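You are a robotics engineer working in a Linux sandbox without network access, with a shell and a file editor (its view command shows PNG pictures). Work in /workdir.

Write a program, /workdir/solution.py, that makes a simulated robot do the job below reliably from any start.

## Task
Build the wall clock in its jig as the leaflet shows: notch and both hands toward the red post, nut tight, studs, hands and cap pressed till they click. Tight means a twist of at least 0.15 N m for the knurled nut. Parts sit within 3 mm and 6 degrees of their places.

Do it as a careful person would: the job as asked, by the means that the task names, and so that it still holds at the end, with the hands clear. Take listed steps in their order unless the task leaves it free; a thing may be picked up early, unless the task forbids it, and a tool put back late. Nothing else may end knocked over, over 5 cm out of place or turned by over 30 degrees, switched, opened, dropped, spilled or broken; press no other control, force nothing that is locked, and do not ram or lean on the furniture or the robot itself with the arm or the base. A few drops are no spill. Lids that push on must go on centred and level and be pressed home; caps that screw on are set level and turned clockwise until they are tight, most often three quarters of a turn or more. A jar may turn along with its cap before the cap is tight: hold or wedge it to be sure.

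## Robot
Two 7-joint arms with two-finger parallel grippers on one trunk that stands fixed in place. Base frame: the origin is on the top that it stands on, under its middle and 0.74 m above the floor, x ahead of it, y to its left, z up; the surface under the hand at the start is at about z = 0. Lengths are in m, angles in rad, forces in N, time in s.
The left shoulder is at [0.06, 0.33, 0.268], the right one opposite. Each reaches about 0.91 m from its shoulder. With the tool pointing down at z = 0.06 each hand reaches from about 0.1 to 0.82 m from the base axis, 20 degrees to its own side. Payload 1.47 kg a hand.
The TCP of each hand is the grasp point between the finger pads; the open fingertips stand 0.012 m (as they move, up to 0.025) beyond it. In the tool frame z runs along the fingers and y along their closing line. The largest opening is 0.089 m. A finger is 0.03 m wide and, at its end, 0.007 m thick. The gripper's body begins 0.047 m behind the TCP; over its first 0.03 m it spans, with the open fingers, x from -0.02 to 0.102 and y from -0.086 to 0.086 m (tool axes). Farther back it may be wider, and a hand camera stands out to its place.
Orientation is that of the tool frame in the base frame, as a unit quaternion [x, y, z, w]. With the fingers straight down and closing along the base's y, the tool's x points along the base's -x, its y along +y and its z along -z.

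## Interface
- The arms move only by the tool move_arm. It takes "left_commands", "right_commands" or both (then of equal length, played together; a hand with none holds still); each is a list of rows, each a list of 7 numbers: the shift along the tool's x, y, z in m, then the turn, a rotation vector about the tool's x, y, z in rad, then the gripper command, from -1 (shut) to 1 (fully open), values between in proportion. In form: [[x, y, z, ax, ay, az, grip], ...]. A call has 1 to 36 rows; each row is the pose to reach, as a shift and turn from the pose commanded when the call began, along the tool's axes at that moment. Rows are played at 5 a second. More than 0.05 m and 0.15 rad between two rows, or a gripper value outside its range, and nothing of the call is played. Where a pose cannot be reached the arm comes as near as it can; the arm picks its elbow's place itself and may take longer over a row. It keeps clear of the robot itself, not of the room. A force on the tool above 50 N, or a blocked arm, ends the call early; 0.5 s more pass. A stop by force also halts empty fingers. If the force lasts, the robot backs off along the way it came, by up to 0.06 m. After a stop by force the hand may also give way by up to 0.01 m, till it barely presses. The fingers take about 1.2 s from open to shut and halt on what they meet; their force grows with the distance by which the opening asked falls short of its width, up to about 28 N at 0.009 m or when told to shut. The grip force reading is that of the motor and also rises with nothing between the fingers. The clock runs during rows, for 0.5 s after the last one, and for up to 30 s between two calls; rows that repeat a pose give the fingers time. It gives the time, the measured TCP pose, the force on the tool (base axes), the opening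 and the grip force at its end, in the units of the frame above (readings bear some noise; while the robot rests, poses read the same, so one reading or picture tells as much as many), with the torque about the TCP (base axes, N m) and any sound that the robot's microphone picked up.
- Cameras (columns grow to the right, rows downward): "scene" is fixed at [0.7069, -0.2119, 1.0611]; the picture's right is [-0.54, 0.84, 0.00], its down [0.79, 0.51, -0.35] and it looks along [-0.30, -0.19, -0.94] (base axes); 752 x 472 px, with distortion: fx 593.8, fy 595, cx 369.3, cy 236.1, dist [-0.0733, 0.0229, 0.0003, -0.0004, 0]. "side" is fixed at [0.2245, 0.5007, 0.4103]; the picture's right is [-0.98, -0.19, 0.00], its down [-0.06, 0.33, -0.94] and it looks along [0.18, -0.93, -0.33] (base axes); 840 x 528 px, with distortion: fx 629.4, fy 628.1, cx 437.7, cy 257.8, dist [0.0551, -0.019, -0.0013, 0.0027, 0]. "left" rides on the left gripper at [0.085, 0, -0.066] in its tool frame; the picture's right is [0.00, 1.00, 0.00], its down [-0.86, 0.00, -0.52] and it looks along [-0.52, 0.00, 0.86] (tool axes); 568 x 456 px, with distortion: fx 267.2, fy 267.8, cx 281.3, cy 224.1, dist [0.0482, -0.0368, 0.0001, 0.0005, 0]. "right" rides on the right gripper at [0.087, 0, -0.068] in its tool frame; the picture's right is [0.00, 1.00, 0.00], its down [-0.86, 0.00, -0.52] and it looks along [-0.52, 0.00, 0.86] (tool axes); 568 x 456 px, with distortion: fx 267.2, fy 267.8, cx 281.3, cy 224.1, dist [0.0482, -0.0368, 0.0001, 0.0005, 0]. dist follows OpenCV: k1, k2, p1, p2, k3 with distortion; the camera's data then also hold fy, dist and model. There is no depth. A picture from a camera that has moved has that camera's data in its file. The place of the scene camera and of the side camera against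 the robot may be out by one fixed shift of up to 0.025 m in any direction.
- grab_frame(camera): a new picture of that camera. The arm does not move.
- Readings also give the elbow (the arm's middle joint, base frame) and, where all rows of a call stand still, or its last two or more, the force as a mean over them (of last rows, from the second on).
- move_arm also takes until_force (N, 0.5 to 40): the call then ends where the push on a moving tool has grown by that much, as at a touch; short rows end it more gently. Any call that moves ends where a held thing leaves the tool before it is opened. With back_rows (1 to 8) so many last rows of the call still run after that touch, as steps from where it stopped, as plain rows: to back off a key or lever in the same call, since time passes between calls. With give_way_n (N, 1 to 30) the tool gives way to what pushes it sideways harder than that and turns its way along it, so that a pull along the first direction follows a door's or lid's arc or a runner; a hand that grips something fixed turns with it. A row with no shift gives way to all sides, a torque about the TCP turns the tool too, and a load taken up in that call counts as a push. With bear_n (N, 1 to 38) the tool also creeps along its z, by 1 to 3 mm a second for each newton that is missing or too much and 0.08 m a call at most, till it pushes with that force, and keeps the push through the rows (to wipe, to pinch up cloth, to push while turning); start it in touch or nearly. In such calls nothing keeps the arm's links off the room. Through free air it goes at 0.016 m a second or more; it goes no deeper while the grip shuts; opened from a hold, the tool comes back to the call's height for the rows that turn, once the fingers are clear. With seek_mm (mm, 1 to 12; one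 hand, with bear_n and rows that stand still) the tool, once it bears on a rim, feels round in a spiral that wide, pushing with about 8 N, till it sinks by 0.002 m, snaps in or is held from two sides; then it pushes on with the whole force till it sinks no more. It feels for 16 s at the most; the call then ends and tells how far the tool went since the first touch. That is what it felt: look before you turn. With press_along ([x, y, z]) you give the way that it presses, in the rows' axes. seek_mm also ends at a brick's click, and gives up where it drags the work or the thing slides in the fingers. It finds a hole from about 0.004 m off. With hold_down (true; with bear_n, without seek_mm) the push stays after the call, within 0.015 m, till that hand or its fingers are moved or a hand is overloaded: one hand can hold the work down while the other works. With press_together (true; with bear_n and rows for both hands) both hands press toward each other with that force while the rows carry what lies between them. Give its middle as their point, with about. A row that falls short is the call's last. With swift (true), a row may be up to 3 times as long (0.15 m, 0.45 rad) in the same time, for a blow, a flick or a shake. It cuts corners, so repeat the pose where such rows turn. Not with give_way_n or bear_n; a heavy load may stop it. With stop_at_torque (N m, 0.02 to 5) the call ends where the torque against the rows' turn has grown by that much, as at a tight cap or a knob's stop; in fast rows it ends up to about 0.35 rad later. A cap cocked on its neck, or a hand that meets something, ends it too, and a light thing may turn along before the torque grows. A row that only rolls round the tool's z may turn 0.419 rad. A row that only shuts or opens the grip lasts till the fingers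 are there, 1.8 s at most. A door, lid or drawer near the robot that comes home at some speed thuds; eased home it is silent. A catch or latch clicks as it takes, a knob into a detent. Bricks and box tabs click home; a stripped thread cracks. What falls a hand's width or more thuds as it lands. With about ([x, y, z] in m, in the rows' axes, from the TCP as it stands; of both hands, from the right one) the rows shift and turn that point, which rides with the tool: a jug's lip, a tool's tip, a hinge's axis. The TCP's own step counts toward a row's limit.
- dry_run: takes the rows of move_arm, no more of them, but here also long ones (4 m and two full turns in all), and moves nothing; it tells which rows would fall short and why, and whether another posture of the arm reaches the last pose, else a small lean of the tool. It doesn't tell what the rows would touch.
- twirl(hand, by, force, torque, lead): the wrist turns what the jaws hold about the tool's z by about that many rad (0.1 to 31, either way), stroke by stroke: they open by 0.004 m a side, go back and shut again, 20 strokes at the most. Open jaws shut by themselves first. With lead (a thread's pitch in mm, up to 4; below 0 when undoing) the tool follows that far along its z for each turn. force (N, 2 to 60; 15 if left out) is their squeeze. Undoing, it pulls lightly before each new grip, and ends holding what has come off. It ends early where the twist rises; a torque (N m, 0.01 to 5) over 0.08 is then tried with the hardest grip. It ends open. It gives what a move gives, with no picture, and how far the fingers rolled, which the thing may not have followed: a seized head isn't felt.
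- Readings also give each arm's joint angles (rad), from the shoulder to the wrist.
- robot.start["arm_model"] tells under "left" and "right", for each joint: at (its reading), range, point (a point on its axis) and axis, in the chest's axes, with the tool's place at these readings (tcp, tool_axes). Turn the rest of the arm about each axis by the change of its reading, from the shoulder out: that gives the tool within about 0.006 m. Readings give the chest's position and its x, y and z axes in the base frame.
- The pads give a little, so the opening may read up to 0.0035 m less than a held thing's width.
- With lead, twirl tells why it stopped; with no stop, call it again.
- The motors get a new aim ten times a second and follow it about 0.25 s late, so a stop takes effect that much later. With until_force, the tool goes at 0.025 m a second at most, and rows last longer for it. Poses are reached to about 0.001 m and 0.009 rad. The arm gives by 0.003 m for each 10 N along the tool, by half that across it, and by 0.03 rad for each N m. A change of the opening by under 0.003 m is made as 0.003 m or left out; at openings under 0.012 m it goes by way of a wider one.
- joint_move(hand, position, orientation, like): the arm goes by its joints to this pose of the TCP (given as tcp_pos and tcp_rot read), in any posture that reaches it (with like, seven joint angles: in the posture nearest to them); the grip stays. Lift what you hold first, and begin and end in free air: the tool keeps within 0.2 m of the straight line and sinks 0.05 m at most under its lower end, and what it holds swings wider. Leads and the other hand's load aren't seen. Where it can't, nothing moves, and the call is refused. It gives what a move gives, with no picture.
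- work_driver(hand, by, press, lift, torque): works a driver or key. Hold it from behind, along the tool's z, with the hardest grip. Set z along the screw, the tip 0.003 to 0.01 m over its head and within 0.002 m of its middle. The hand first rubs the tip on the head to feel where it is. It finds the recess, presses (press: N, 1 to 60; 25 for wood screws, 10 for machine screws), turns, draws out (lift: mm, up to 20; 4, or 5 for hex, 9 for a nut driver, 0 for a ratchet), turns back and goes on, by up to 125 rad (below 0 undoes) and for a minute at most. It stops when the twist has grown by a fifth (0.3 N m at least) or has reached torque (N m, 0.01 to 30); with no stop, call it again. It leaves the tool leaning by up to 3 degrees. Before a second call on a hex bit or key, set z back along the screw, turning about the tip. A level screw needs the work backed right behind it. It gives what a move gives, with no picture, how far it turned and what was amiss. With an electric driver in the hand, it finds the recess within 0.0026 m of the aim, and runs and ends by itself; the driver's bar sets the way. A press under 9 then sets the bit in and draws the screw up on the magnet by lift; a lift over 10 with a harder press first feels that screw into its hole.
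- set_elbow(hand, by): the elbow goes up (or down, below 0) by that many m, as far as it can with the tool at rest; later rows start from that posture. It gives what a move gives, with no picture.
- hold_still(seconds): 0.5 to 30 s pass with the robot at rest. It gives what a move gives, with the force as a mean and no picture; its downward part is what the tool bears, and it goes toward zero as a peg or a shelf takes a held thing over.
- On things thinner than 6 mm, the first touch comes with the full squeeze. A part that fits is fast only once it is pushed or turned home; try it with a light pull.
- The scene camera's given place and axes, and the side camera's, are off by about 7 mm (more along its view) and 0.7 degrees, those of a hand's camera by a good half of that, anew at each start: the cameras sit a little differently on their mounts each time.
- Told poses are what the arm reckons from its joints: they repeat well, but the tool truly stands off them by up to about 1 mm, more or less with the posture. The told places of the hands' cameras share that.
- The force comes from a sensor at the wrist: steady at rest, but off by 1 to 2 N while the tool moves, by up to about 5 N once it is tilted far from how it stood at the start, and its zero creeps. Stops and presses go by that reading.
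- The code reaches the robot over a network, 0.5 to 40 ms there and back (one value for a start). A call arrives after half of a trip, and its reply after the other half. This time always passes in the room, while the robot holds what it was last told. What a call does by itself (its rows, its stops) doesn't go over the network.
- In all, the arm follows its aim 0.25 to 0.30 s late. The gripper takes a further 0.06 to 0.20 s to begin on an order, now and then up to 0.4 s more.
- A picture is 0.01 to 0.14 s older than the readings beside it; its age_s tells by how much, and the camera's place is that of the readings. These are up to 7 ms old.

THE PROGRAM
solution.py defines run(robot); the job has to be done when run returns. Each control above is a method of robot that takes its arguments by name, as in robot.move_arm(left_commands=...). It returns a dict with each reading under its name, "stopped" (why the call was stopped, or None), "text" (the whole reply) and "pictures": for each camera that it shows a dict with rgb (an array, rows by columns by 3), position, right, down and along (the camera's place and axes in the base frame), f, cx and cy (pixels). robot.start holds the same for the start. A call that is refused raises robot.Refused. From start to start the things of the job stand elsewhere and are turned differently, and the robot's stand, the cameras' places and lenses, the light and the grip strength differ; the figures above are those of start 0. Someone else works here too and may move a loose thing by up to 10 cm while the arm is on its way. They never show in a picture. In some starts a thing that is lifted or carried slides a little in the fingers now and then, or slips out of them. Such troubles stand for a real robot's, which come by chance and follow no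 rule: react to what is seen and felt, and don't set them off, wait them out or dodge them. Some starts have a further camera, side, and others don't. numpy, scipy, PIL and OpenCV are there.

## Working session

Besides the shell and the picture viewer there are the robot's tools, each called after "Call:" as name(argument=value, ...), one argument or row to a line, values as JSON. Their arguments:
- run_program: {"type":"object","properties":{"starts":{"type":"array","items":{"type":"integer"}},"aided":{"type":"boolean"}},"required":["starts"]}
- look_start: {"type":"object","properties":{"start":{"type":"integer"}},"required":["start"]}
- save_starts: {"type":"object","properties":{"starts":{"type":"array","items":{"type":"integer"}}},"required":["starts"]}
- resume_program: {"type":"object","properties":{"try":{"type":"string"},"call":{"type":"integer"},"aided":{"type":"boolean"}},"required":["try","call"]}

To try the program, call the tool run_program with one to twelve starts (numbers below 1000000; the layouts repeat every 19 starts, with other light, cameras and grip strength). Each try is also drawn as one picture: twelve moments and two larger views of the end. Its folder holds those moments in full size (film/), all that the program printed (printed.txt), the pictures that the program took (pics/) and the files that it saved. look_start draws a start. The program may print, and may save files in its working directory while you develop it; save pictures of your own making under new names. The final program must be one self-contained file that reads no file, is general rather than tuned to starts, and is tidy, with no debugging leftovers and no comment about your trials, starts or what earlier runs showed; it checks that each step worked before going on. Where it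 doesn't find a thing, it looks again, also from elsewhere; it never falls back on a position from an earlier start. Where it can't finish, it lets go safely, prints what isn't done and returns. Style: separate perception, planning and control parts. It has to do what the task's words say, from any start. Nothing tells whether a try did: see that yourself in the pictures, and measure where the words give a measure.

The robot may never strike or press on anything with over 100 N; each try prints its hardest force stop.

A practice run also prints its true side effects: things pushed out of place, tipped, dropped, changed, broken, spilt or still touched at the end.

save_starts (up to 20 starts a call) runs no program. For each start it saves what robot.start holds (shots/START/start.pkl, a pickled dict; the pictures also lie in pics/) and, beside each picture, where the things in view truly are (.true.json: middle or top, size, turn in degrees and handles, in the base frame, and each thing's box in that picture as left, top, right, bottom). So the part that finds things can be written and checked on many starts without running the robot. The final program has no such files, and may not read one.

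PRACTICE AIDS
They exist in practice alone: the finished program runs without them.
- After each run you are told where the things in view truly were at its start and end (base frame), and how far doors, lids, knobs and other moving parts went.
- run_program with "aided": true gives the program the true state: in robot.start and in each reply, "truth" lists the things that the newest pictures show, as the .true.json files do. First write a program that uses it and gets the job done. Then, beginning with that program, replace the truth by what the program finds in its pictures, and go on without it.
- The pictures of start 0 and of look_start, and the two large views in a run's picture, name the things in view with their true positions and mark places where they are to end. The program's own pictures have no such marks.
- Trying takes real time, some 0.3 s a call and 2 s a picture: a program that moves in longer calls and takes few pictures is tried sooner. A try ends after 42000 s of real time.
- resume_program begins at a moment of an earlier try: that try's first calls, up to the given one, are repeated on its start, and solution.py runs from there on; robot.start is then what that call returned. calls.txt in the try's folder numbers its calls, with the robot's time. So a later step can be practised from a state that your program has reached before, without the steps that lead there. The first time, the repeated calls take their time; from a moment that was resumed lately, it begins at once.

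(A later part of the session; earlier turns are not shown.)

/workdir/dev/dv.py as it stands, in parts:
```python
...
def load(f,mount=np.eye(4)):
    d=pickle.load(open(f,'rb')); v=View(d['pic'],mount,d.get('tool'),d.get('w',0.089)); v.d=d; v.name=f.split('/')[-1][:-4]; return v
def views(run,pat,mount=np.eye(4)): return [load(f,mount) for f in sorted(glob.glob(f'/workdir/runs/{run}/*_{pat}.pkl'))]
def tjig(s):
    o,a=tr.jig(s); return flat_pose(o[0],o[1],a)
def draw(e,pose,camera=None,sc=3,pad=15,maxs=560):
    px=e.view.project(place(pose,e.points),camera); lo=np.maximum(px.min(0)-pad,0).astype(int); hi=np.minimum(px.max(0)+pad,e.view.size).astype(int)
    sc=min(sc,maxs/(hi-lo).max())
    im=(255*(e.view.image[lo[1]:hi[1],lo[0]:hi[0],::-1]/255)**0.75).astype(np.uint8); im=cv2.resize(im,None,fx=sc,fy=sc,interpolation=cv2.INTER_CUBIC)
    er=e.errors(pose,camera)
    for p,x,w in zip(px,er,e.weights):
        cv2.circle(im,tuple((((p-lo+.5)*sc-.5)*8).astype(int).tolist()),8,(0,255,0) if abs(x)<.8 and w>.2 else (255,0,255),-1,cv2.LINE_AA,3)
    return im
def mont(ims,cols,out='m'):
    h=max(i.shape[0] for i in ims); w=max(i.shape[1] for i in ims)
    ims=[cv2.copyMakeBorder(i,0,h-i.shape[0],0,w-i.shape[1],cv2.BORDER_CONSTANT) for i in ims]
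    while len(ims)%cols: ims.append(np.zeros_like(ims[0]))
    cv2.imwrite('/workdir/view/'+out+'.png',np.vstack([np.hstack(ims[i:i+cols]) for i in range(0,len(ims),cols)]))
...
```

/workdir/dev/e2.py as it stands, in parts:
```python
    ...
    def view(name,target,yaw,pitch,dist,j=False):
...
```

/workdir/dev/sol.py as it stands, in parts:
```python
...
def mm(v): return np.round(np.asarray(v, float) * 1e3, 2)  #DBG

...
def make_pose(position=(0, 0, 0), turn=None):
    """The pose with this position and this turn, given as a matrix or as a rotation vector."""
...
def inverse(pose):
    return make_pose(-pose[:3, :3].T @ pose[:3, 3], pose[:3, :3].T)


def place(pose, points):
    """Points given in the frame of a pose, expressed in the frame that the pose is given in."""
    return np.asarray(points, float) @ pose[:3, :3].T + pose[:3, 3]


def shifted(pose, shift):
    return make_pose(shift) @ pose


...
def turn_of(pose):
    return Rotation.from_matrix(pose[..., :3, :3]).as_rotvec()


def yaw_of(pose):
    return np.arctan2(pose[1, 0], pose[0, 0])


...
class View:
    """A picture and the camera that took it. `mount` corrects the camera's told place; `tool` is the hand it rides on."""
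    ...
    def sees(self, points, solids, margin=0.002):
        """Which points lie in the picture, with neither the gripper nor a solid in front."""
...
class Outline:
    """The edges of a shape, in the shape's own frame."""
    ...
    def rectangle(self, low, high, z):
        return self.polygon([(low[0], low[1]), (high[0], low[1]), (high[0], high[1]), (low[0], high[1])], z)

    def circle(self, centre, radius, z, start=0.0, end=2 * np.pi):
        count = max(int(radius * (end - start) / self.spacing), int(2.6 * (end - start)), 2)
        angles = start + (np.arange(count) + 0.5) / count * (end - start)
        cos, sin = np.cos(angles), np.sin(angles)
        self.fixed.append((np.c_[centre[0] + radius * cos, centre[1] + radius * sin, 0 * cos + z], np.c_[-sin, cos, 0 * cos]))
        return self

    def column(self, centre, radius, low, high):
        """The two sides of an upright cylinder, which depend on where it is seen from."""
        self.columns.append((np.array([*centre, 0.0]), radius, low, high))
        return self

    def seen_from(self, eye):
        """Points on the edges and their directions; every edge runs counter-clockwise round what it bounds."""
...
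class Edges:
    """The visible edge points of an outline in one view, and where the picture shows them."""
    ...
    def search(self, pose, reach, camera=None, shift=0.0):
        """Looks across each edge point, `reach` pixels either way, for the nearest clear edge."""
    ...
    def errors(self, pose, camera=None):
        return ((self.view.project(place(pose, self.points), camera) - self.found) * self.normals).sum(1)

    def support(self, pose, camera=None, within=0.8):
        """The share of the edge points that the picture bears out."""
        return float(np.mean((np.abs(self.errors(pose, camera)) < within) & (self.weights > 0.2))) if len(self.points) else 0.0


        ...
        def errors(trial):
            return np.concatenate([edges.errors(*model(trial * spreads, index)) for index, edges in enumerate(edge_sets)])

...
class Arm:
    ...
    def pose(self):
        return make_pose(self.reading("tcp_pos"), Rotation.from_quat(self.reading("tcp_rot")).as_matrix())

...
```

```bash
cd /workdir && cat dev/aid.py dev/e5.py dev/dv.py dev/build.py dev/truth.py dev/pk.py dev/mont.py; ls runs runs/007_start0; ls start0/pics
```

```text
CAM_NOM = make_pose((0.086, 0, -0.067), Rotation.from_matrix(np.array([[0,1,0],[-0.856,0,-0.517],[-0.517,0,0.856]]).T).as_matrix())
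def vpose(target, dist, az, el, off=np.radians(12)):
    lean = np.pi/2 - el - (np.radians(31.1) - off)
    T = hand_down((0,0,0), az, lean)
    cam = np.asarray(target) + dist*(heading(az)*np.cos(el) + Z*np.sin(el))
    return shifted(T, cam - place(T, CAM_NOM[:3,3]))
class Aid:
    def __init__(s, robot):
        s.robot=robot; s.T={}
        for t in robot.start['truth']: s.T.setdefault(t['name'],[]).append(t)
        m=s.T['clock movement'][0]; s.jig=flat_pose(*m['centre'][:2],np.radians(m['yaw']+90))
        s.side='left' if m['centre'][1]>0 else 'right'
        s.arm=Arm(robot,s.side); s.far=Arm(robot,'right' if s.side=='left' else 'left')
        s.solids=[Box.spanning(np.eye(4),(-2,-2,-1),(2,2,0)),Box.spanning(s.jig,(0.45,-2,0),(1,2,2)),Box.spanning(s.jig,(-.1,0.42,0),(1,2,.06)),Box.spanning(s.jig,(-.12,0.58,0),(1,2,.3)),
                  Column((0,0),0.05,0,1),Column((0,0),0.085,0.04,0.12)]+jig_solids(s.jig)
        if 'leaflet' in s.T:
            l=s.T['leaflet'][0]; L=flat_pose(*l['centre'][:2],np.radians(l['yaw']+90))
        else: L=s.jig@flat_pose(0.29,0)
        s.solids.append(Box.spanning(L@make_pose((-0.0965,0,0),0.55*Y),(0,-.215,0),(0.2,.215,0.315)))
        f=s.T['poured clock face'][0]; s.face=flat_pose(*f['centre'][:2],np.radians(f['yaw']+90),0.046); s.face_solid=Column(f['centre'],0.1,0,0.046); s.solids.append(s.face_solid)
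        b=s.T['brass washer'][0]; s.board=flat_pose(*b['centre'][:2],np.radians(b['yaw']+90))@flat_pose(0.006,-0.05)
        s.solids.append(Box.spanning(s.board,(-.08,-.125,0),(.08,.125,.014)))
        s.n=0
    def park(s):
        far=s.far; near,_=s.arm.kinematics.balls(s.arm.posture,gripper_balls(0.089))
        c=[hand_down(far.kinematics.shoulder*[1,1,0]+r*heading(a)+0.42*Z,a+np.pi+d) for r in (0.2,0.25) for a in np.radians(np.arange(-120,121,20)) for d in (0.8,-0.8)]
        res=far.planner.postures([[p] for p in c],gripper_balls(0.089),s.solids,far.posture,0.03)
        mid=place(s.jig,(0,-0.25,0.4))
        i=min(range(len(c)),key=lambda i:res[i][0]*0.1-np.linalg.norm(c[i][:3,3]-mid))
        route=far.planner.path(far.posture,res[i][1][0],gripper_balls(0.089),s.solids+[Balls(np.c_[near[0],_])],0.03)
        log('park',c[i][:3,3],route); far.follow(route,c[i])
        cs,r=far.kinematics.balls(far.posture,np.array([[0,0,z,0.1] for z in (-.05,-.15,-.25)])); s.solids.append(Balls(np.c_[cs[0],r])); s.solids.append(Column(far.kinematics.shoulder,0.1,0,0.35))
        s.arm.reply=far.reply
    def go(s,cands,opening=None,margin=0.004,extra=None,bias=None):
        a=s.arm; balls=gripper_balls(a.opening if opening is None else opening)
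        if extra is not None: balls=np.r_[balls,extra]
        chains=[c if isinstance(c,list) else [c] for c in cands]
        res=a.planner.postures(chains,balls,s.solids,a.posture,margin)
        cost=np.array([r[0] for r in res])+(0 if bias is None else np.array(bias))
        for i in np.argsort(cost)[:3]:
            if not np.isfinite(cost[i]): break
            route=a.planner.path(a.posture,res[i][1][0],balls,s.solids)
            if route is not None and a.follow(route,chains[i][0]): return i
        log('NO WAY'); return None
    def snap(s,name):
        a=s.arm; a.wait(0.5); _LOG['calls']+=1; r=s.robot.grab_frame(camera=s.side)
        pickle.dump({'pic':dict(r['pictures'][s.side]),'tool':a.pose,'w':a.opening,'truth':r.get('truth'),'q':a.posture},open('%02d_%s.pkl'%(s.n,name),'wb')); s.n+=1
def run(robot):
    try: go(robot)
    except Exception: log(traceback.format_exc()); print('EXC')
def go(robot):
    s=Aid(robot); a=s.arm; s.park(); J=yaw_of(s.jig); rad=np.radians
    for v in (-0.45,-0.3,-0.15,0.0,0.15,0.28):
        c=[vpose(place(s.jig,(u,v,0)),0.33,J+az,rad(86),rad(14)) for u in (-0.02,) for az in (np.pi/2,-np.pi/2)]
        if s.go(c,margin=0.02) is not None: s.snap('survey')
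    for k in range(4):
        c=[vpose(place(s.jig,(0.01,0,0.05)),0.2,J+k*np.pi/2+d,rad(el)) for d in (0.3,0,0.6) for el in (65,75)]
        if s.go(c,margin=0.01,bias=np.arange(6)*0.3) is not None: s.snap('jig')
    for el in (85,65):
        c=[vpose(s.face[:3,3],0.2,az,rad(el)) for az in rad(np.arange(0,360,45))]
        if s.go(c,margin=0.01) is not None: s.snap('face')
    B=yaw_of(s.board)
    for v in (0.06,-0.07):
      for k in (0,1):
        c=[vpose(place(s.board,(0.01,v,0.02)),0.15,B+k*np.pi/2+d,rad(75)) for d in (0,np.pi)]
        if s.go(c,margin=0.01) is not None: s.snap('board')
    for n in ('hour stud','knurled nut','white cap'):
        for t in s.T.get(n,[]):
            azs=rad(np.arange(0,360,30)); used=None
            for k in range(2):
                A=[z for z in azs if used is None or 1.0<abs(wrap(z-used))<2.2]
                opts=[(z,d) for z in A for d in (0.125,0.16)]
                i=s.go([vpose(t['centre'],d,z,rad(68)) for z,d in opts],margin=0.008,bias=[d*20 for z,d in opts])
                if i is None: break
                used=opts[i][0]; s.snap(n.split()[1])
    picks=[('hanger',place(s.board,(-0.006,-0.075,0.0205)),B+np.pi/2,0.02,True),('rubber',place(s.board,(-0.006,0.102,0.0205)),B,0.021,False),('brass',place(s.board,(-0.006,0.05,0.0205)),B,0.02,False),
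           ('hour',place(s.board,(0.051,0.092,0.0235)),B+np.pi/2,0.014,False),('minute',place(s.board,(0.051,-0.019,0.0235)),B+np.pi/2,0.014,False)]
    for n,w in (('knurled nut',0.025),('white cap',0.013)):
        t=s.T[n][0]
        if t['tilt']==0: picks.append((n.split()[1],np.r_[t['centre'][:2],t['foot_top_z'][0]+0.002],None,w,False))
    for name,p,yaw,w,_ in picks:
        a.set_opening(w+0.012); tip=fingertip(w)
        yaws=[yaw,yaw+np.pi] if yaw is not None else rad(np.arange(0,360,30))
        c=[[hand_down(p+Z*(tip+0.05),y),hand_down(p+Z*tip,y)] for y in yaws]
        i=s.go(c,margin=0.0005)
        if i is None: continue
        s.snap('pre_'+name); a.move(c[i][1],stride=0.01,rest=1); a.set_opening(0); s.snap('grip_'+name); a.shift(0.04*Z); s.snap('held_'+name)
        a.move(c[i][1],stride=0.01); a.set_opening(w+0.012); a.shift(0.04*Z)
import sys, glob; sys.path.insert(0,'/workdir/dev')
import sol; from sol import *; import truth as tr
sol.log=log=lambda *a: None
def load(f,mount=np.eye(4)):
    d=pickle.load(open(f,'rb')); v=View(d['pic'],mount,d.get('tool'),d.get('w',0.089)); v.d=d; v.name=f.split('/')[-1][:-4]; return v
def views(run,pat,mount=np.eye(4)): return [load(f,mount) for f in sorted(glob.glob(f'/workdir/runs/{run}/*_{pat}.pkl'))]
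def tjig(s):
    o,a=tr.jig(s); return flat_pose(o[0],o[1],a)
def draw(e,pose,camera=None,sc=3,pad=15,maxs=560):
    px=e.view.project(place(pose,e.points),camera); lo=np.maximum(px.min(0)-pad,0).astype(int); hi=np.minimum(px.max(0)+pad,e.view.size).astype(int)
    sc=min(sc,maxs/(hi-lo).max())
    im=(255*(e.view.image[lo[1]:hi[1],lo[0]:hi[0],::-1]/255)**0.75).astype(np.uint8); im=cv2.resize(im,None,fx=sc,fy=sc,interpolation=cv2.INTER_CUBIC)
    er=e.errors(pose,camera)
    for p,x,w in zip(px,er,e.weights):
        cv2.circle(im,tuple((((p-lo+.5)*sc-.5)*8).astype(int).tolist()),8,(0,255,0) if abs(x)<.8 and w>.2 else (255,0,255),-1,cv2.LINE_AA,3)
    return im
def mont(ims,cols,out='m'):
    h=max(i.shape[0] for i in ims); w=max(i.shape[1] for i in ims)
    ims=[cv2.copyMakeBorder(i,0,h-i.shape[0],0,w-i.shape[1],cv2.BORDER_CONSTANT) for i in ims]
    while len(ims)%cols: ims.append(np.zeros_like(ims[0]))
    cv2.imwrite('/workdir/view/'+out+'.png',np.vstack([np.hstack(ims[i:i+cols]) for i in range(0,len(ims),cols)]))
def rect(v,T,xr,yr,res,grid=0.01,gain=1.0):
    xs=np.arange(xr[0],xr[1],res); ys=np.arange(yr[1],yr[0],-res)
    P=place(T,np.stack([*np.meshgrid(xs,ys),np.zeros((len(ys),len(xs)))],-1))
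    im=np.mean([cv2.remap(w.image[:,:,::-1].copy(),w.project(P).astype(np.float32),None,cv2.INTER_CUBIC) for w in (v if isinstance(v,list) else [v])],0)
    im=(255*np.clip(im/255.*gain,0,1)**0.7).astype(np.uint8); ov=im.copy()
    for g in np.arange(np.ceil(xr[0]/grid),xr[1]/grid):
        c=int(round((g*grid-xr[0])/res)); cv2.line(ov,(c,0),(c,len(ys)),(255,255,0),1)
        if g%2==0: [cv2.putText(i,'%d'%round(g*grid*1e3),(c+1,10),0,0.35,(0,0,255),1) for i in (im,ov)]
    for g in np.arange(np.ceil(yr[0]/grid),yr[1]/grid):
        c=int(round((yr[1]-g*grid)/res)); cv2.line(ov,(0,c),(len(xs),c),(255,255,0),1)
        if g%2==0: [cv2.putText(i,'%d'%round(g*grid*1e3),(0,c-1),0,0.35,(0,0,255),1) for i in (im,ov)]
    return cv2.addWeighted(im,0.8,ov,0.2,0)
def dims(items,make,d0,prior=0.001,slop=None,rounds=(3,2,1.5),solids=lambda p:[]):
    """items: list of (views,pose); make(d)->outline; fits d and one pose for each item"""
    keys=list(d0); d=dict(d0); poses=[p for v,p in items]; slop=np.array(slop or [.001,.001,.001,.002,.002,.02])
    for reach in rounds:
        o=make(d); sets=[]
        for k,(vs,_) in enumerate(items):
            for v in vs:
                e=Edges(v,o,poses[k],solids(poses[k]))
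                if len(e.points)<8: continue
                eye=place(inverse(poses[k]),v.eye); P,_=o.seen_from(eye); seen=v.sees(place(poses[k],P),solids(poses[k])); e.search(poses[k],reach)
                D=[]
                for key in keys:
                    P2,_=make({**d,key:d[key]+1e-8}).seen_from(eye)
                    if len(P2)!=len(P): P2,_=make({**d,key:d[key]-1e-8}).seen_from(eye); P2=2*P-P2
                    D.append((P2-P)[seen]/1e-8)
                sets.append((k,e,e.points.copy(),np.array(D)))
        n=len(keys); off=np.array([d[k]-d0[k] for k in keys])
        def res(x):
            r=[]
            for k,e,P,D in sets:
                e.points=P+np.tensordot(x[:n]*prior,D,1); q=x[n+6*k:n+6*k+6]*slop; r.append(e.errors(poses[k]@make_pose(q[:3],q[3:]))*np.sqrt(e.weights)/0.3)
            return np.concatenate(r+[x[:n]+off/prior,x[n:]])
        s=least_squares(res,np.zeros(n+6*len(items)),loss='cauchy',f_scale=reach/1.5,max_nfev=12); res(s.x)
        for i,k in enumerate(keys): d[k]+=s.x[i]*prior
        for k in range(len(items)): q=s.x[n+6*k:n+6*k+6]*slop; poses[k]=poses[k]@make_pose(q[:3],q[3:])
    print({k:round(v*1e3,2) for k,v in d.items()},'support',np.round([e.support(poses[k]) for k,e,_,_ in sets],2))
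    return d,poses,[(e,poses[k]) for k,e,_,_ in sets]
import sys, glob, re
args=sys.argv[1:]
final='final' in args
extra=[a for a in args if a.endswith('.py')]
text=''.join(open(f).read() for f in sorted(glob.glob('/workdir/src/*.py')))
for e in extra: text+='\n'+open(e).read()
if final:
    text=''.join(l for l in text.splitlines(True) if '#DBG' not in l).rstrip()+'\n'
open('/workdir/solution.py' if 'lib' not in args else '/workdir/dev/sol.py','w').write(text)
if not extra and not final: open('/workdir/dev/sol.py','w').write(text)
compile(text,'solution','exec')
import json, glob, pickle, numpy as np
def truth(s):
    th={}
    for f in sorted(glob.glob(f'/workdir/shots/{s%19}/pics/*.true.json')):
        for t in json.load(open(f))['things']: th[(t['name'],tuple(t['centre']))]=t
    T={}
    for k in sorted(th): T.setdefault(k[0],[]).append(th[k])
    if 'clock movement' not in T: T['clock movement']=[{'centre':[0.463,0.428,0.075],'yaw':-135}]
    return T
def jig(s):
    m=truth(s)['clock movement'][0]; return np.array([*m['centre'][:2],0]),np.radians(m['yaw']+90)
import sys, pickle, cv2, numpy as np
# pk.py out cols scale [crop=x0,y0,x1,y1] files.pkl
a=sys.argv[1:]; out,cols,sc=a[0],int(a[1]),float(a[2]); a=a[3:]; crop=None
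if a[0].startswith('crop='): crop=[int(x) for x in a[0][5:].split(',')]; a=a[1:]
ims=[]
for f in a:
    im=pickle.load(open(f,'rb'))['pic']['rgb'][:,:,::-1].copy() if f.endswith('pkl') else cv2.imread(f)
    if crop: im=im[crop[1]:crop[3],crop[0]:crop[2]]
    im=(255*(im/255.)**0.75).astype(np.uint8)
    im=cv2.resize(im,None,fx=sc,fy=sc,interpolation=cv2.INTER_CUBIC if sc>1 else cv2.INTER_AREA)
    cv2.putText(im,f.split('/')[-1][:-4],(2,12),0,0.45,(0,255,0),1); ims.append(im)
h=max(i.shape[0] for i in ims); w=max(i.shape[1] for i in ims)
ims=[cv2.copyMakeBorder(i,0,h-i.shape[0],0,w-i.shape[1],cv2.BORDER_CONSTANT) for i in ims]
while len(ims)%cols: ims.append(np.zeros_like(ims[0]))
cv2.imwrite('/workdir/view/'+out+'.png',np.vstack([np.hstack(ims[i:i+cols]) for i in range(0,len(ims),cols)]))
import sys, cv2, numpy as np
# mont.py out cols scale files...
out,cols,sc=sys.argv[1],int(sys.argv[2]),float(sys.argv[3])
ims=[cv2.resize(cv2.imread(f),None,fx=sc,fy=sc,interpolation=cv2.INTER_CUBIC if sc>1 else cv2.INTER_AREA) for f in sys.argv[4:]]
h=max(i.shape[0] for i in ims); w=max(i.shape[1] for i in ims)
ims=[cv2.copyMakeBorder(i,0,h-i.shape[0],0,w-i.shape[1],cv2.BORDER_CONSTANT) for i in ims]
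while len(ims)%cols: ims.append(np.zeros_like(ims[0]))
cv2.imwrite('/workdir/view/'+out+'.png',np.vstack([np.hstack(ims[i:i+cols]) for i in range(0,len(ims),cols)]))
runs:
002_start0
003_start0
004_start0
005_start0
007_start0
007_start13

runs/007_start0:
00_survey.pkl
01_survey.pkl
02_survey.pkl
03_survey.pkl
04_survey.pkl
05_jig.pkl
06_jig.pkl
07_jig.pkl
08_jig.pkl
09_face.pkl
10_face.pkl
11_board.pkl
12_board.pkl
13_board.pkl
14_stud.pkl
15_stud.pkl
16_stud.pkl
17_stud.pkl
18_stud.pkl
19_stud.pkl
20_nut.pkl
21_nut.pkl
22_pre_hanger.pkl
23_grip_hanger.pkl
24_held_hanger.pkl
25_pre_rubber.pkl
26_grip_rubber.pkl
27_held_rubber.pkl
28_pre_brass.pkl
29_grip_brass.pkl
30_held_brass.pkl
31_pre_nut.pkl
32_grip_nut.pkl
33_held_nut.pkl
calls.txt
film
film.png
log.txt
pics
printed.txt
solution.py
000_left.json
000_left.png
000_right.json
000_right.png
000_scene.json
000_scene.png
000_side.json
000_side.png
```

View /workdir/start0/pics/000_scene.png

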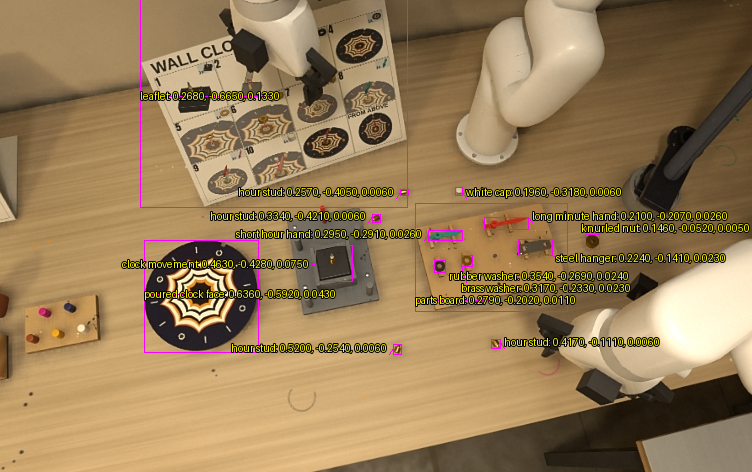

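View /workdir/start0/pics/000_side.png

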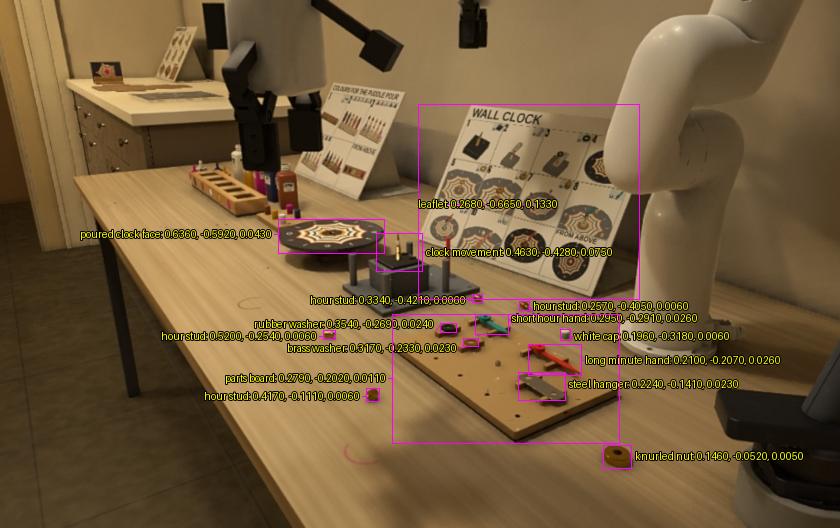

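```bash
cd /workdir && python3 dev/pk.py a 3 0.9 runs/007_start0/05_jig.pkl runs/007_start0/07_jig.pkl runs/007_start0/09_face.pkl runs/007_start0/11_board.pkl runs/007_start0/13_board.pkl runs/007_start0/14_stud.pkl; ls runs/003_start0 runs/007_start13; cat shots/0/pics/000_scene.true.json | head -c 2500
```

```text
runs/003_start0:
b0.pkl
b0.png
b1.pkl
b1.png
b2.pkl
b2.png
b3.pkl
b3.png
calls.txt
face1.pkl
face1.png
film
film.png
jig0.pkl
jig0.png
jig1.pkl
jig1.png
jig2.pkl
jig2.png
jig3.pkl
jig3.png
pics
printed.txt
s0.pkl
s0.png
s1.pkl
s1.png
solution.py

runs/007_start13:
00_survey.pkl
01_survey.pkl
02_survey.pkl
03_survey.pkl
04_survey.pkl
05_jig.pkl
06_jig.pkl
07_jig.pkl
08_jig.pkl
09_face.pkl
10_face.pkl
11_board.pkl
12_board.pkl
13_board.pkl
14_board.pkl
15_stud.pkl
16_stud.pkl
17_stud.pkl
18_stud.pkl
19_stud.pkl
20_nut.pkl
21_nut.pkl
22_cap.pkl
23_cap.pkl
24_pre_hanger.pkl
25_grip_hanger.pkl
26_held_hanger.pkl
27_pre_rubber.pkl
28_grip_rubber.pkl
29_held_rubber.pkl
30_pre_brass.pkl
31_grip_brass.pkl
32_held_brass.pkl
33_pre_hour.pkl
34_grip_hour.pkl
35_held_hour.pkl
36_pre_minute.pkl
37_grip_minute.pkl
38_held_minute.pkl
39_pre_nut.pkl
40_grip_nut.pkl
41_held_nut.pkl
42_pre_cap.pkl
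43_grip_cap.pkl
44_held_cap.pkl
calls.txt
film
film.png
log.txt
pics
printed.txt
solution.py
{"time_s": 0.0, "things": [{"name": "steel hanger", "centre": [0.224, -0.141, 0.023], "size": [0.02, 0.062, 0.002], "yaw": 45.0, "tilt": 0, "foot_top_z": [0.022, 0.024], "box": [518, 239, 552, 255]}, {"name": "rubber washer", "centre": [0.354, -0.269, 0.024], "size": [0.021, 0.021, 0.003], "yaw": 135.0, "tilt": 0, "foot_top_z": [0.022, 0.025], "box": [434, 260, 445, 272]}, {"name": "poured clock face", "centre": [0.636, -0.592, 0.043], "size": [0.2, 0.2, 0.006], "yaw": 104.0, "tilt": 0, "foot_top_z": [0.04, 0.046], "box": [144, 240, 258, 352]}, {"name": "brass washer", "centre": [0.317, -0.233, 0.023], "size": [0.02, 0.02, 0.002], "yaw": 135.0, "tilt": 0, "foot_top_z": [0.022, 0.024], "box": [461, 255, 472, 266]}, {"name": "knurled nut", "centre": [0.146, -0.052, 0.005], "size": [0.025, 0.025, 0.009], "yaw": 89.0, "tilt": 0, "foot_top_z": [0.0, 0.009], "box": [585, 234, 599, 249]}, {"name": "hour stud", "centre": [0.417, -0.111, 0.006], "size": [0.012, 0.012, 0.016], "yaw": -117.0, "tilt": 92, "foot_top_z": [0.0, 0.012], "box": [491, 339, 500, 348]}, {"name": "hour stud", "centre": [0.334, -0.421, 0.006], "size": [0.012, 0.012, 0.016], "yaw": 151.0, "tilt": 92, "foot_top_z": [0.0, 0.012], "box": [372, 214, 380, 222]}, {"name": "hour stud", "centre": [0.52, -0.254, 0.006], "size": [0.012, 0.012, 0.016], "yaw": 13.0, "tilt": 92, "foot_top_z": [0.0, 0.012], "box": [393, 344, 401, 354]}, {"name": "hour stud", "centre": [0.257, -0.405, 0.006], "size": [0.012, 0.012, 0.016], "yaw": -51.0, "tilt": 92, "foot_top_z": [0.0, 0.012], "box": [400, 189, 408, 195]}, {"name": "short hour hand", "centre": [0.295, -0.291, 0.026], "size": [0.014, 0.067, 0.007], "yaw": 45.0, "tilt": 0, "foot_top_z":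 [0.022, 0.029], "box": [428, 230, 462, 240]}, {"name": "long minute hand", "centre": [0.21, -0.207, 0.026], "size": [0.014, 0.087, 0.007], "yaw": 45.0, "tilt": 0, "foot_top_z": [0.022, 0.029], "box": [484, 217, 528, 229]}, {"name": "white cap", "centre": [0.196, -0.318, 0.006], "size": [0.013, 0.013, 0.011], "yaw": 131.0, "tilt": 0, "foot_top_z": [0.0, 0.011], "box": [455, 187, 462, 195]}, {"name": "leaflet", "centre": [0.268, -0.665, 0.133], "size": [0.42, 0.193, 0.265], "yaw": 144.0, "tilt": 0, "foot_top_z": [0.0, 0.265], "box": [140, -9, 407, 207]}, {"name": "clock movement", "centre": [0.463, -0.428, 0.075], "size": [0.056, 0.056, 0.06], "yaw": 135.0, "tilt": 0, "foot_top_z": [0.045, 0.105], "box": [315, 245, 352, 281]}, {"name": "parts board", "centre": [0.279, -0.202, 0.011]
```

View /workdir/view/a.png

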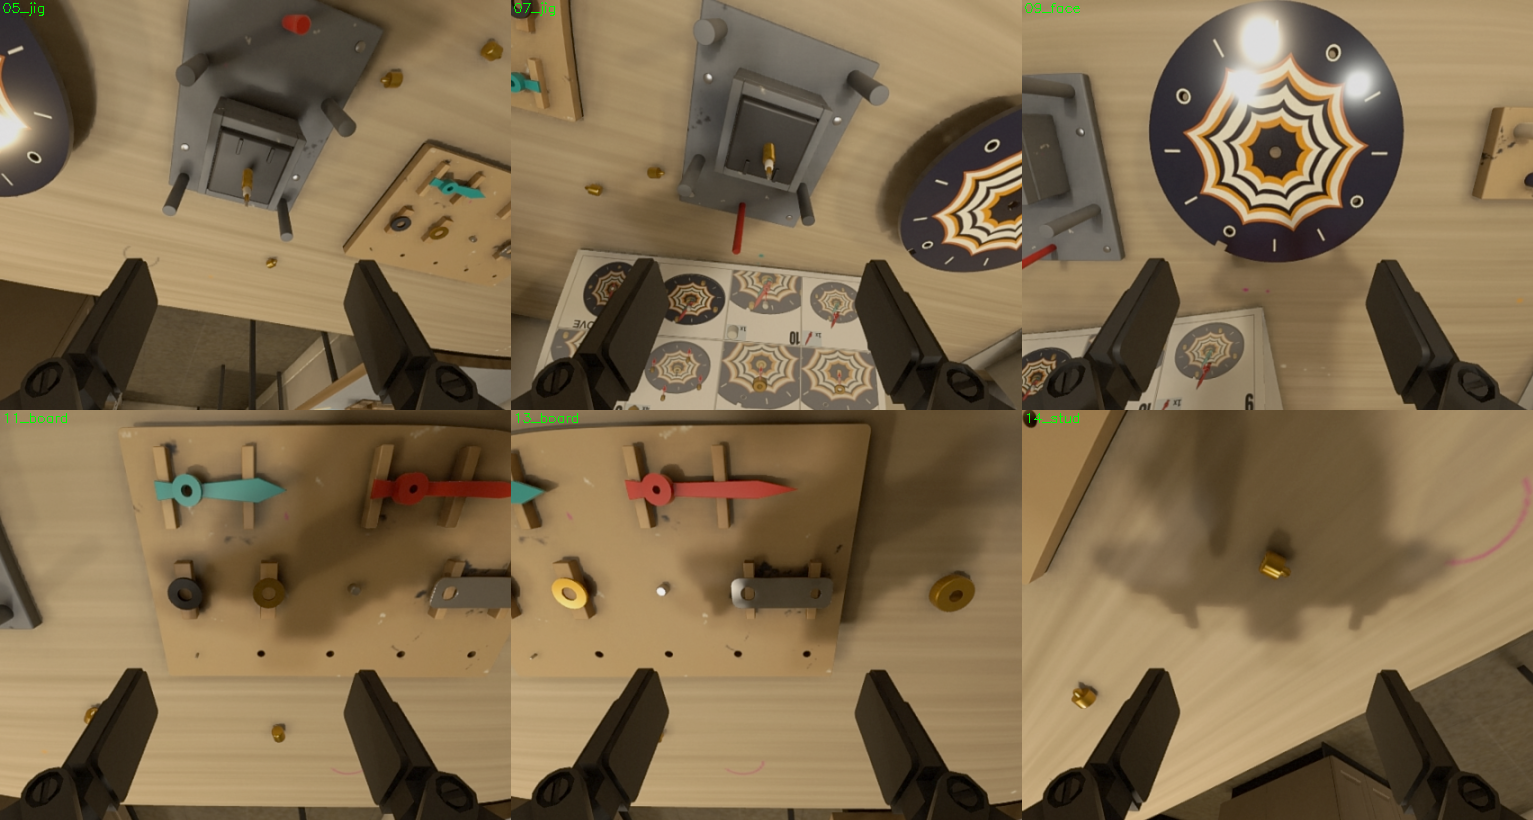

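```bash
cd /workdir && cat > dev/t1.py <<'EOF'
from dv import *
M=pickle.load(open('/workdir/dev/mounts.pkl','rb')); print(M.keys())
for k,(m,j) in M.items(): print(k,mm(m[:3,3]),np.degrees(turn_of(m)),mm(j[:3,3]),np.degrees(yaw_of(j)))
d=pickle.load(open('/workdir/runs/003_start0/jig0.pkl','rb')); print(type(d), d.keys())
EOF
cd dev && python3 build.py lib && python3 t1.py; cd ..; python3 dev/mont.py a 3 0.9 runs/003_start0/{jig0,jig1,jig2,jig3,s0,s1}.png
```

```text
dict_keys(['007_start0', '007_start13'])
007_start0 [ 1.84 -4.48  2.73] [-0.4034 -0.2226 -0.2477] [ 464.55 -427.59    0.  ] -134.97798606273903
007_start13 [ 2.67 -8.78 -2.06] [-0.0859  0.0405 -0.0983] [357.17 250.89   0.  ] -45.2398597183408
<class 'dict'> dict_keys(['pic', 'p', 'R', 'w', 'truth'])
```

View /workdir/view/a.png

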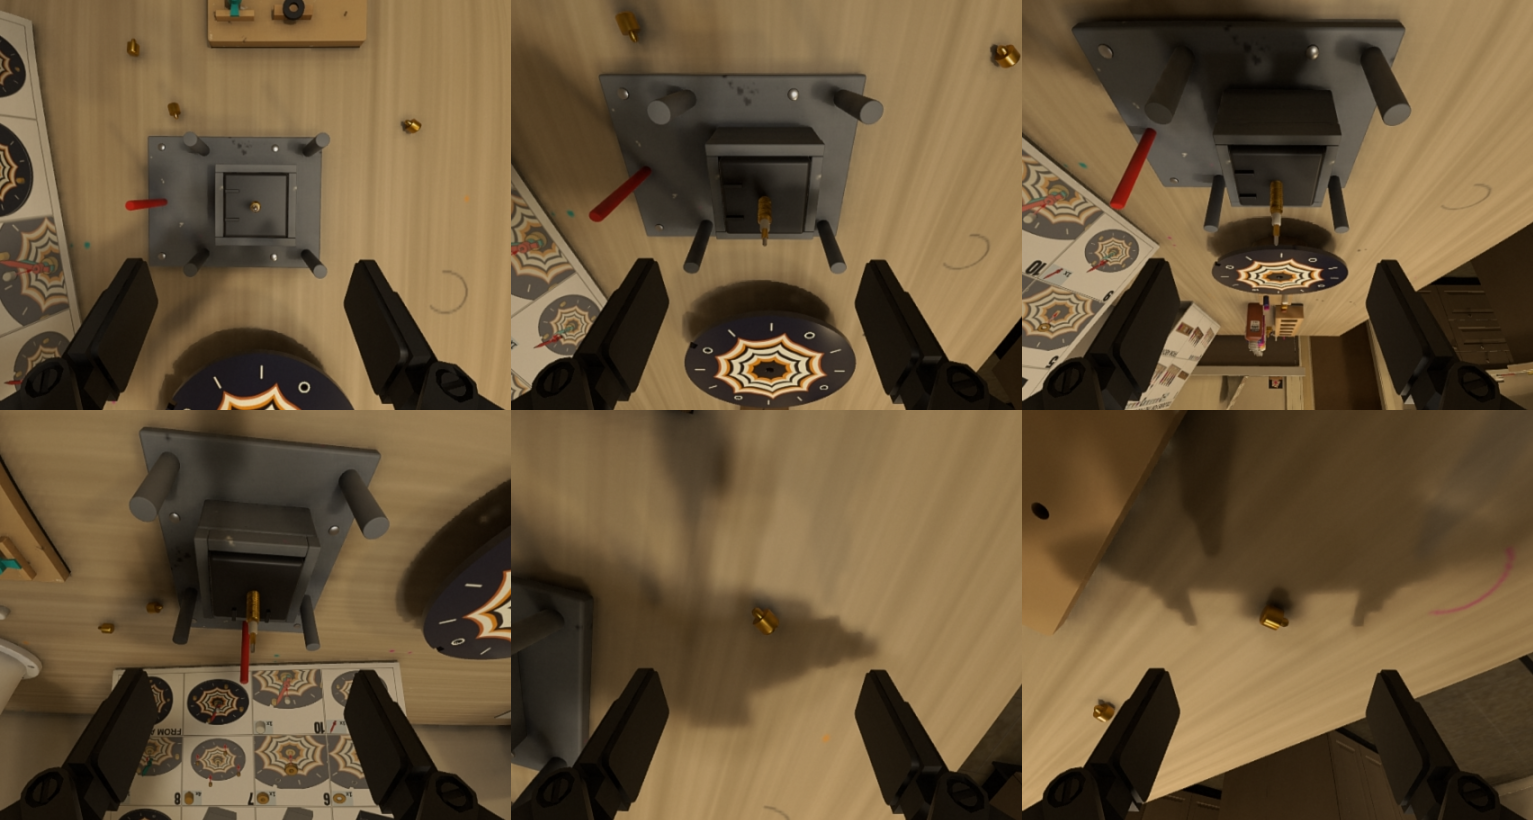

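```bash
cd /workdir && cat >> dev/dv.py <<'EOF'
def load3(name,mount=np.eye(4)):
    d=pickle.load(open('/workdir/runs/003_start0/%s.pkl'%name,'rb')); R=np.array(d['R']); R=R if R.ndim==2 else Rotation.from_quat(R).as_matrix()
    v=View(d['pic'],mount,make_pose(d['p'],R),d['w']); v.d=d; v.name=name; return v
def dims2(items,make,d0,prior=0.002,slop=(.003,.003,1e-6,1e-6,1e-6,.02),vs_slop=0.0002,rounds=(3,2,1.5),solids=lambda p:[],fit_mount=True):
    """items: list of (views,pose); fits d, one pose and one mount for each item"""
    keys=list(d0); d=dict(d0); poses=[p for v,p in items]; slop=np.array(slop); n=len(keys)
    for reach in rounds:
        o=make(d); sets=[]
        for k,(vs,_) in enumerate(items):
            for v in vs:
                e=Edges(v,o,poses[k],solids(poses[k]))
                if len(e.points)<8: continue
                eye=place(inverse(poses[k]),v.eye); P,_=o.seen_from(eye); seen=v.sees(place(poses[k],P),solids(poses[k])); e.search(poses[k],reach)
                D=[]
                for key in keys:
                    P2,_=make({**d,key:d[key]+1e-8}).seen_from(eye)
                    if len(P2)!=len(P): P2,_=make({**d,key:d[key]-1e-8}).seen_from(eye); P2=2*P-P2
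                    D.append((P2-P)[seen]/1e-8)
                sets.append((k,e,e.points.copy(),np.array(D)))
        off=np.array([d[k]-d0[k] for k in keys]); m0=n+6*len(items); v0=m0+6*len(items); ms=np.array([.005]*3+[.01]*3)*(1 if fit_mount else 1e-6)
        def cam(x,i):
            k,e=sets[i][:2]; m=x[m0+6*k:m0+6*k+6]*ms
            return shifted(e.view.pose@make_pose(m[:3],m[3:]),x[v0+3*i:v0+3*i+3]*vs_slop)
        def res(x):
            r=[]
            for i,(k,e,P,D) in enumerate(sets):
                e.points=P+np.tensordot(x[:n]*prior,D,1); q=x[n+6*k:n+6*k+6]*slop; r.append(e.errors(poses[k]@make_pose(q[:3],q[3:]),cam(x,i))*np.sqrt(e.weights)/0.4)
            return np.concatenate(r+[x[:n]+off/prior,x[n:]])
        s=least_squares(res,np.zeros(v0+3*len(sets)),loss='cauchy',f_scale=reach/1.5,max_nfev=10); res(s.x)
        for i,k in enumerate(keys): d[k]+=s.x[i]*prior
        cams=[cam(s.x,i) for i in range(len(sets))]
        for k in range(len(items)):
            q=s.x[n+6*k:n+6*k+6]*slop; poses[k]=poses[k]@make_pose(q[:3],q[3:]); m=s.x[m0+6*k:m0+6*k+6]*ms
            for v in items[k][0]: v.pose=v.pose@make_pose(m[:3],m[3:])
    print({k:round(float(v*1e3),2) for k,v in d.items()},'\nsupport',np.round([e.support(poses[k],c) for (k,e,_,_),c in zip(sets,cams)],2))
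    print('view slop',mm(s.x[v0:].reshape(-1,3)*vs_slop).tolist())
    for k,(vs,_) in enumerate(items):
        m=inverse(vs[0].told)@vs[0].pose; print('mount',mm(m[:3,3]),np.degrees(turn_of(m)),'pose',mm(poses[k][:3,3]),np.degrees(yaw_of(poses[k])))
    return d,poses,[(e,poses[k],c) for (k,e,_,_),c in zip(sets,cams)]
EOF
cat > dev/t1.py <<'EOF'
from dv import *
M=pickle.load(open('/workdir/dev/mounts.pkl','rb'))
items=[]
for k,(m,j) in M.items():
    vs=views(k,'jig',m)+views(k,'survey',m)[2:5]
    if k.endswith('t0'): vs+=[load3('jig%d'%i,m) for i in range(4)]
    items.append((vs,j)); print(tjig(int(k.split('start')[1]))[:2,3])
def make(d):
    o=Outline(0.004).rectangle((d['u0'],-d['v']),(d['u1'],d['v']),d['pz'])
    o.rectangle((-d['h'],)*2,(d['h'],)*2,d['hz'])
    o.rectangle((-d['m'],)*2,(d['m'],)*2,d['mz'])
    for x in (-1,1):
        for y in (-1,1): o.circle((x*d['p'],y*d['p']),d['pr'],d['ptop']).column((x*d['p'],y*d['p']),d['pr'],0.02,0.06)
    return o.column((d['ru'],0),d['rr'],0.015,0.078).circle((d['ru'],0),d['rr'],d['rtop']).column((0,0),d['sr'],0.064,0.082)
d0=dict(u0=-.07,u1=.115,v=.07,pz=.01,h=.0356,hz=.057,m=.028,mz=.061,p=.055,pr=.006,ptop=.0665,ru=.0974,rr=.0038,rtop=.081,sr=.004)
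d,poses,sets=dims2(items,make,d0,solids=jig_solids,rounds=(3,2,1.5,1.5))
pickle.dump({k:(inverse(vs[0].told)@vs[0].pose,p) for k,(vs,_),p in zip(M,items,poses)},open('mounts2.pkl','wb'))
mont([draw(*s) for s in sets if len(s[0].points)>100][:12],4)
EOF
cd dev && time python3 t1.py
```

```text
[ 0.463 -0.428]
[0.357 0.251]
{'u0': -69.96, 'u1': 115.06, 'v': 70.02, 'pz': 10.23, 'h': 35.79, 'hz': 57.05, 'm': 28.83, 'mz': 57.34, 'p': 55.0, 'pr': 5.87, 'ptop': 66.6, 'ru': 98.01, 'rr': 3.8, 'rtop': 80.31, 'sr': 3.97} 
support [0.9  0.87 0.95 0.92 0.92 0.89 0.93 0.93 0.9  0.9  0.9  0.76 0.81 0.87 0.86 0.89 0.73 0.88]
view slop [[0.02, 0.1, -0.03], [0.08, -0.08, 0.15], [0.04, -0.04, -0.07], [0.08, -0.02, -0.4], [-0.23, 0.14, 0.02], [-0.14, 0.26, 0.13], [-0.03, 0.04, 0.48], [-0.02, -0.16, 0.09], [-0.05, -0.13, -0.25], [-0.0, 0.01, -0.18], [0.26, -0.0, -0.04], [0.07, -0.09, 0.08], [-0.11, -0.01, 0.05], [0.13, -0.03, -0.01], [0.14, 0.18, -0.08], [-0.31, -0.51, -0.01], [-0.42, 0.03, 0.16], [0.0, 0.67, -0.55]]
mount [ 2.01 -3.47  2.16] [-0.2383 -0.2491 -0.2908] pose [ 464.64 -427.51    0.  ] -134.96008718376126
mount [ 2.71 -8.31 -2.68] [-0.0025  0.1315 -0.3856] pose [357.08 250.94  -0.  ] -44.88620361416826
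real	0m13.945s
user	0m21.112s
sys	0m0.192s
```

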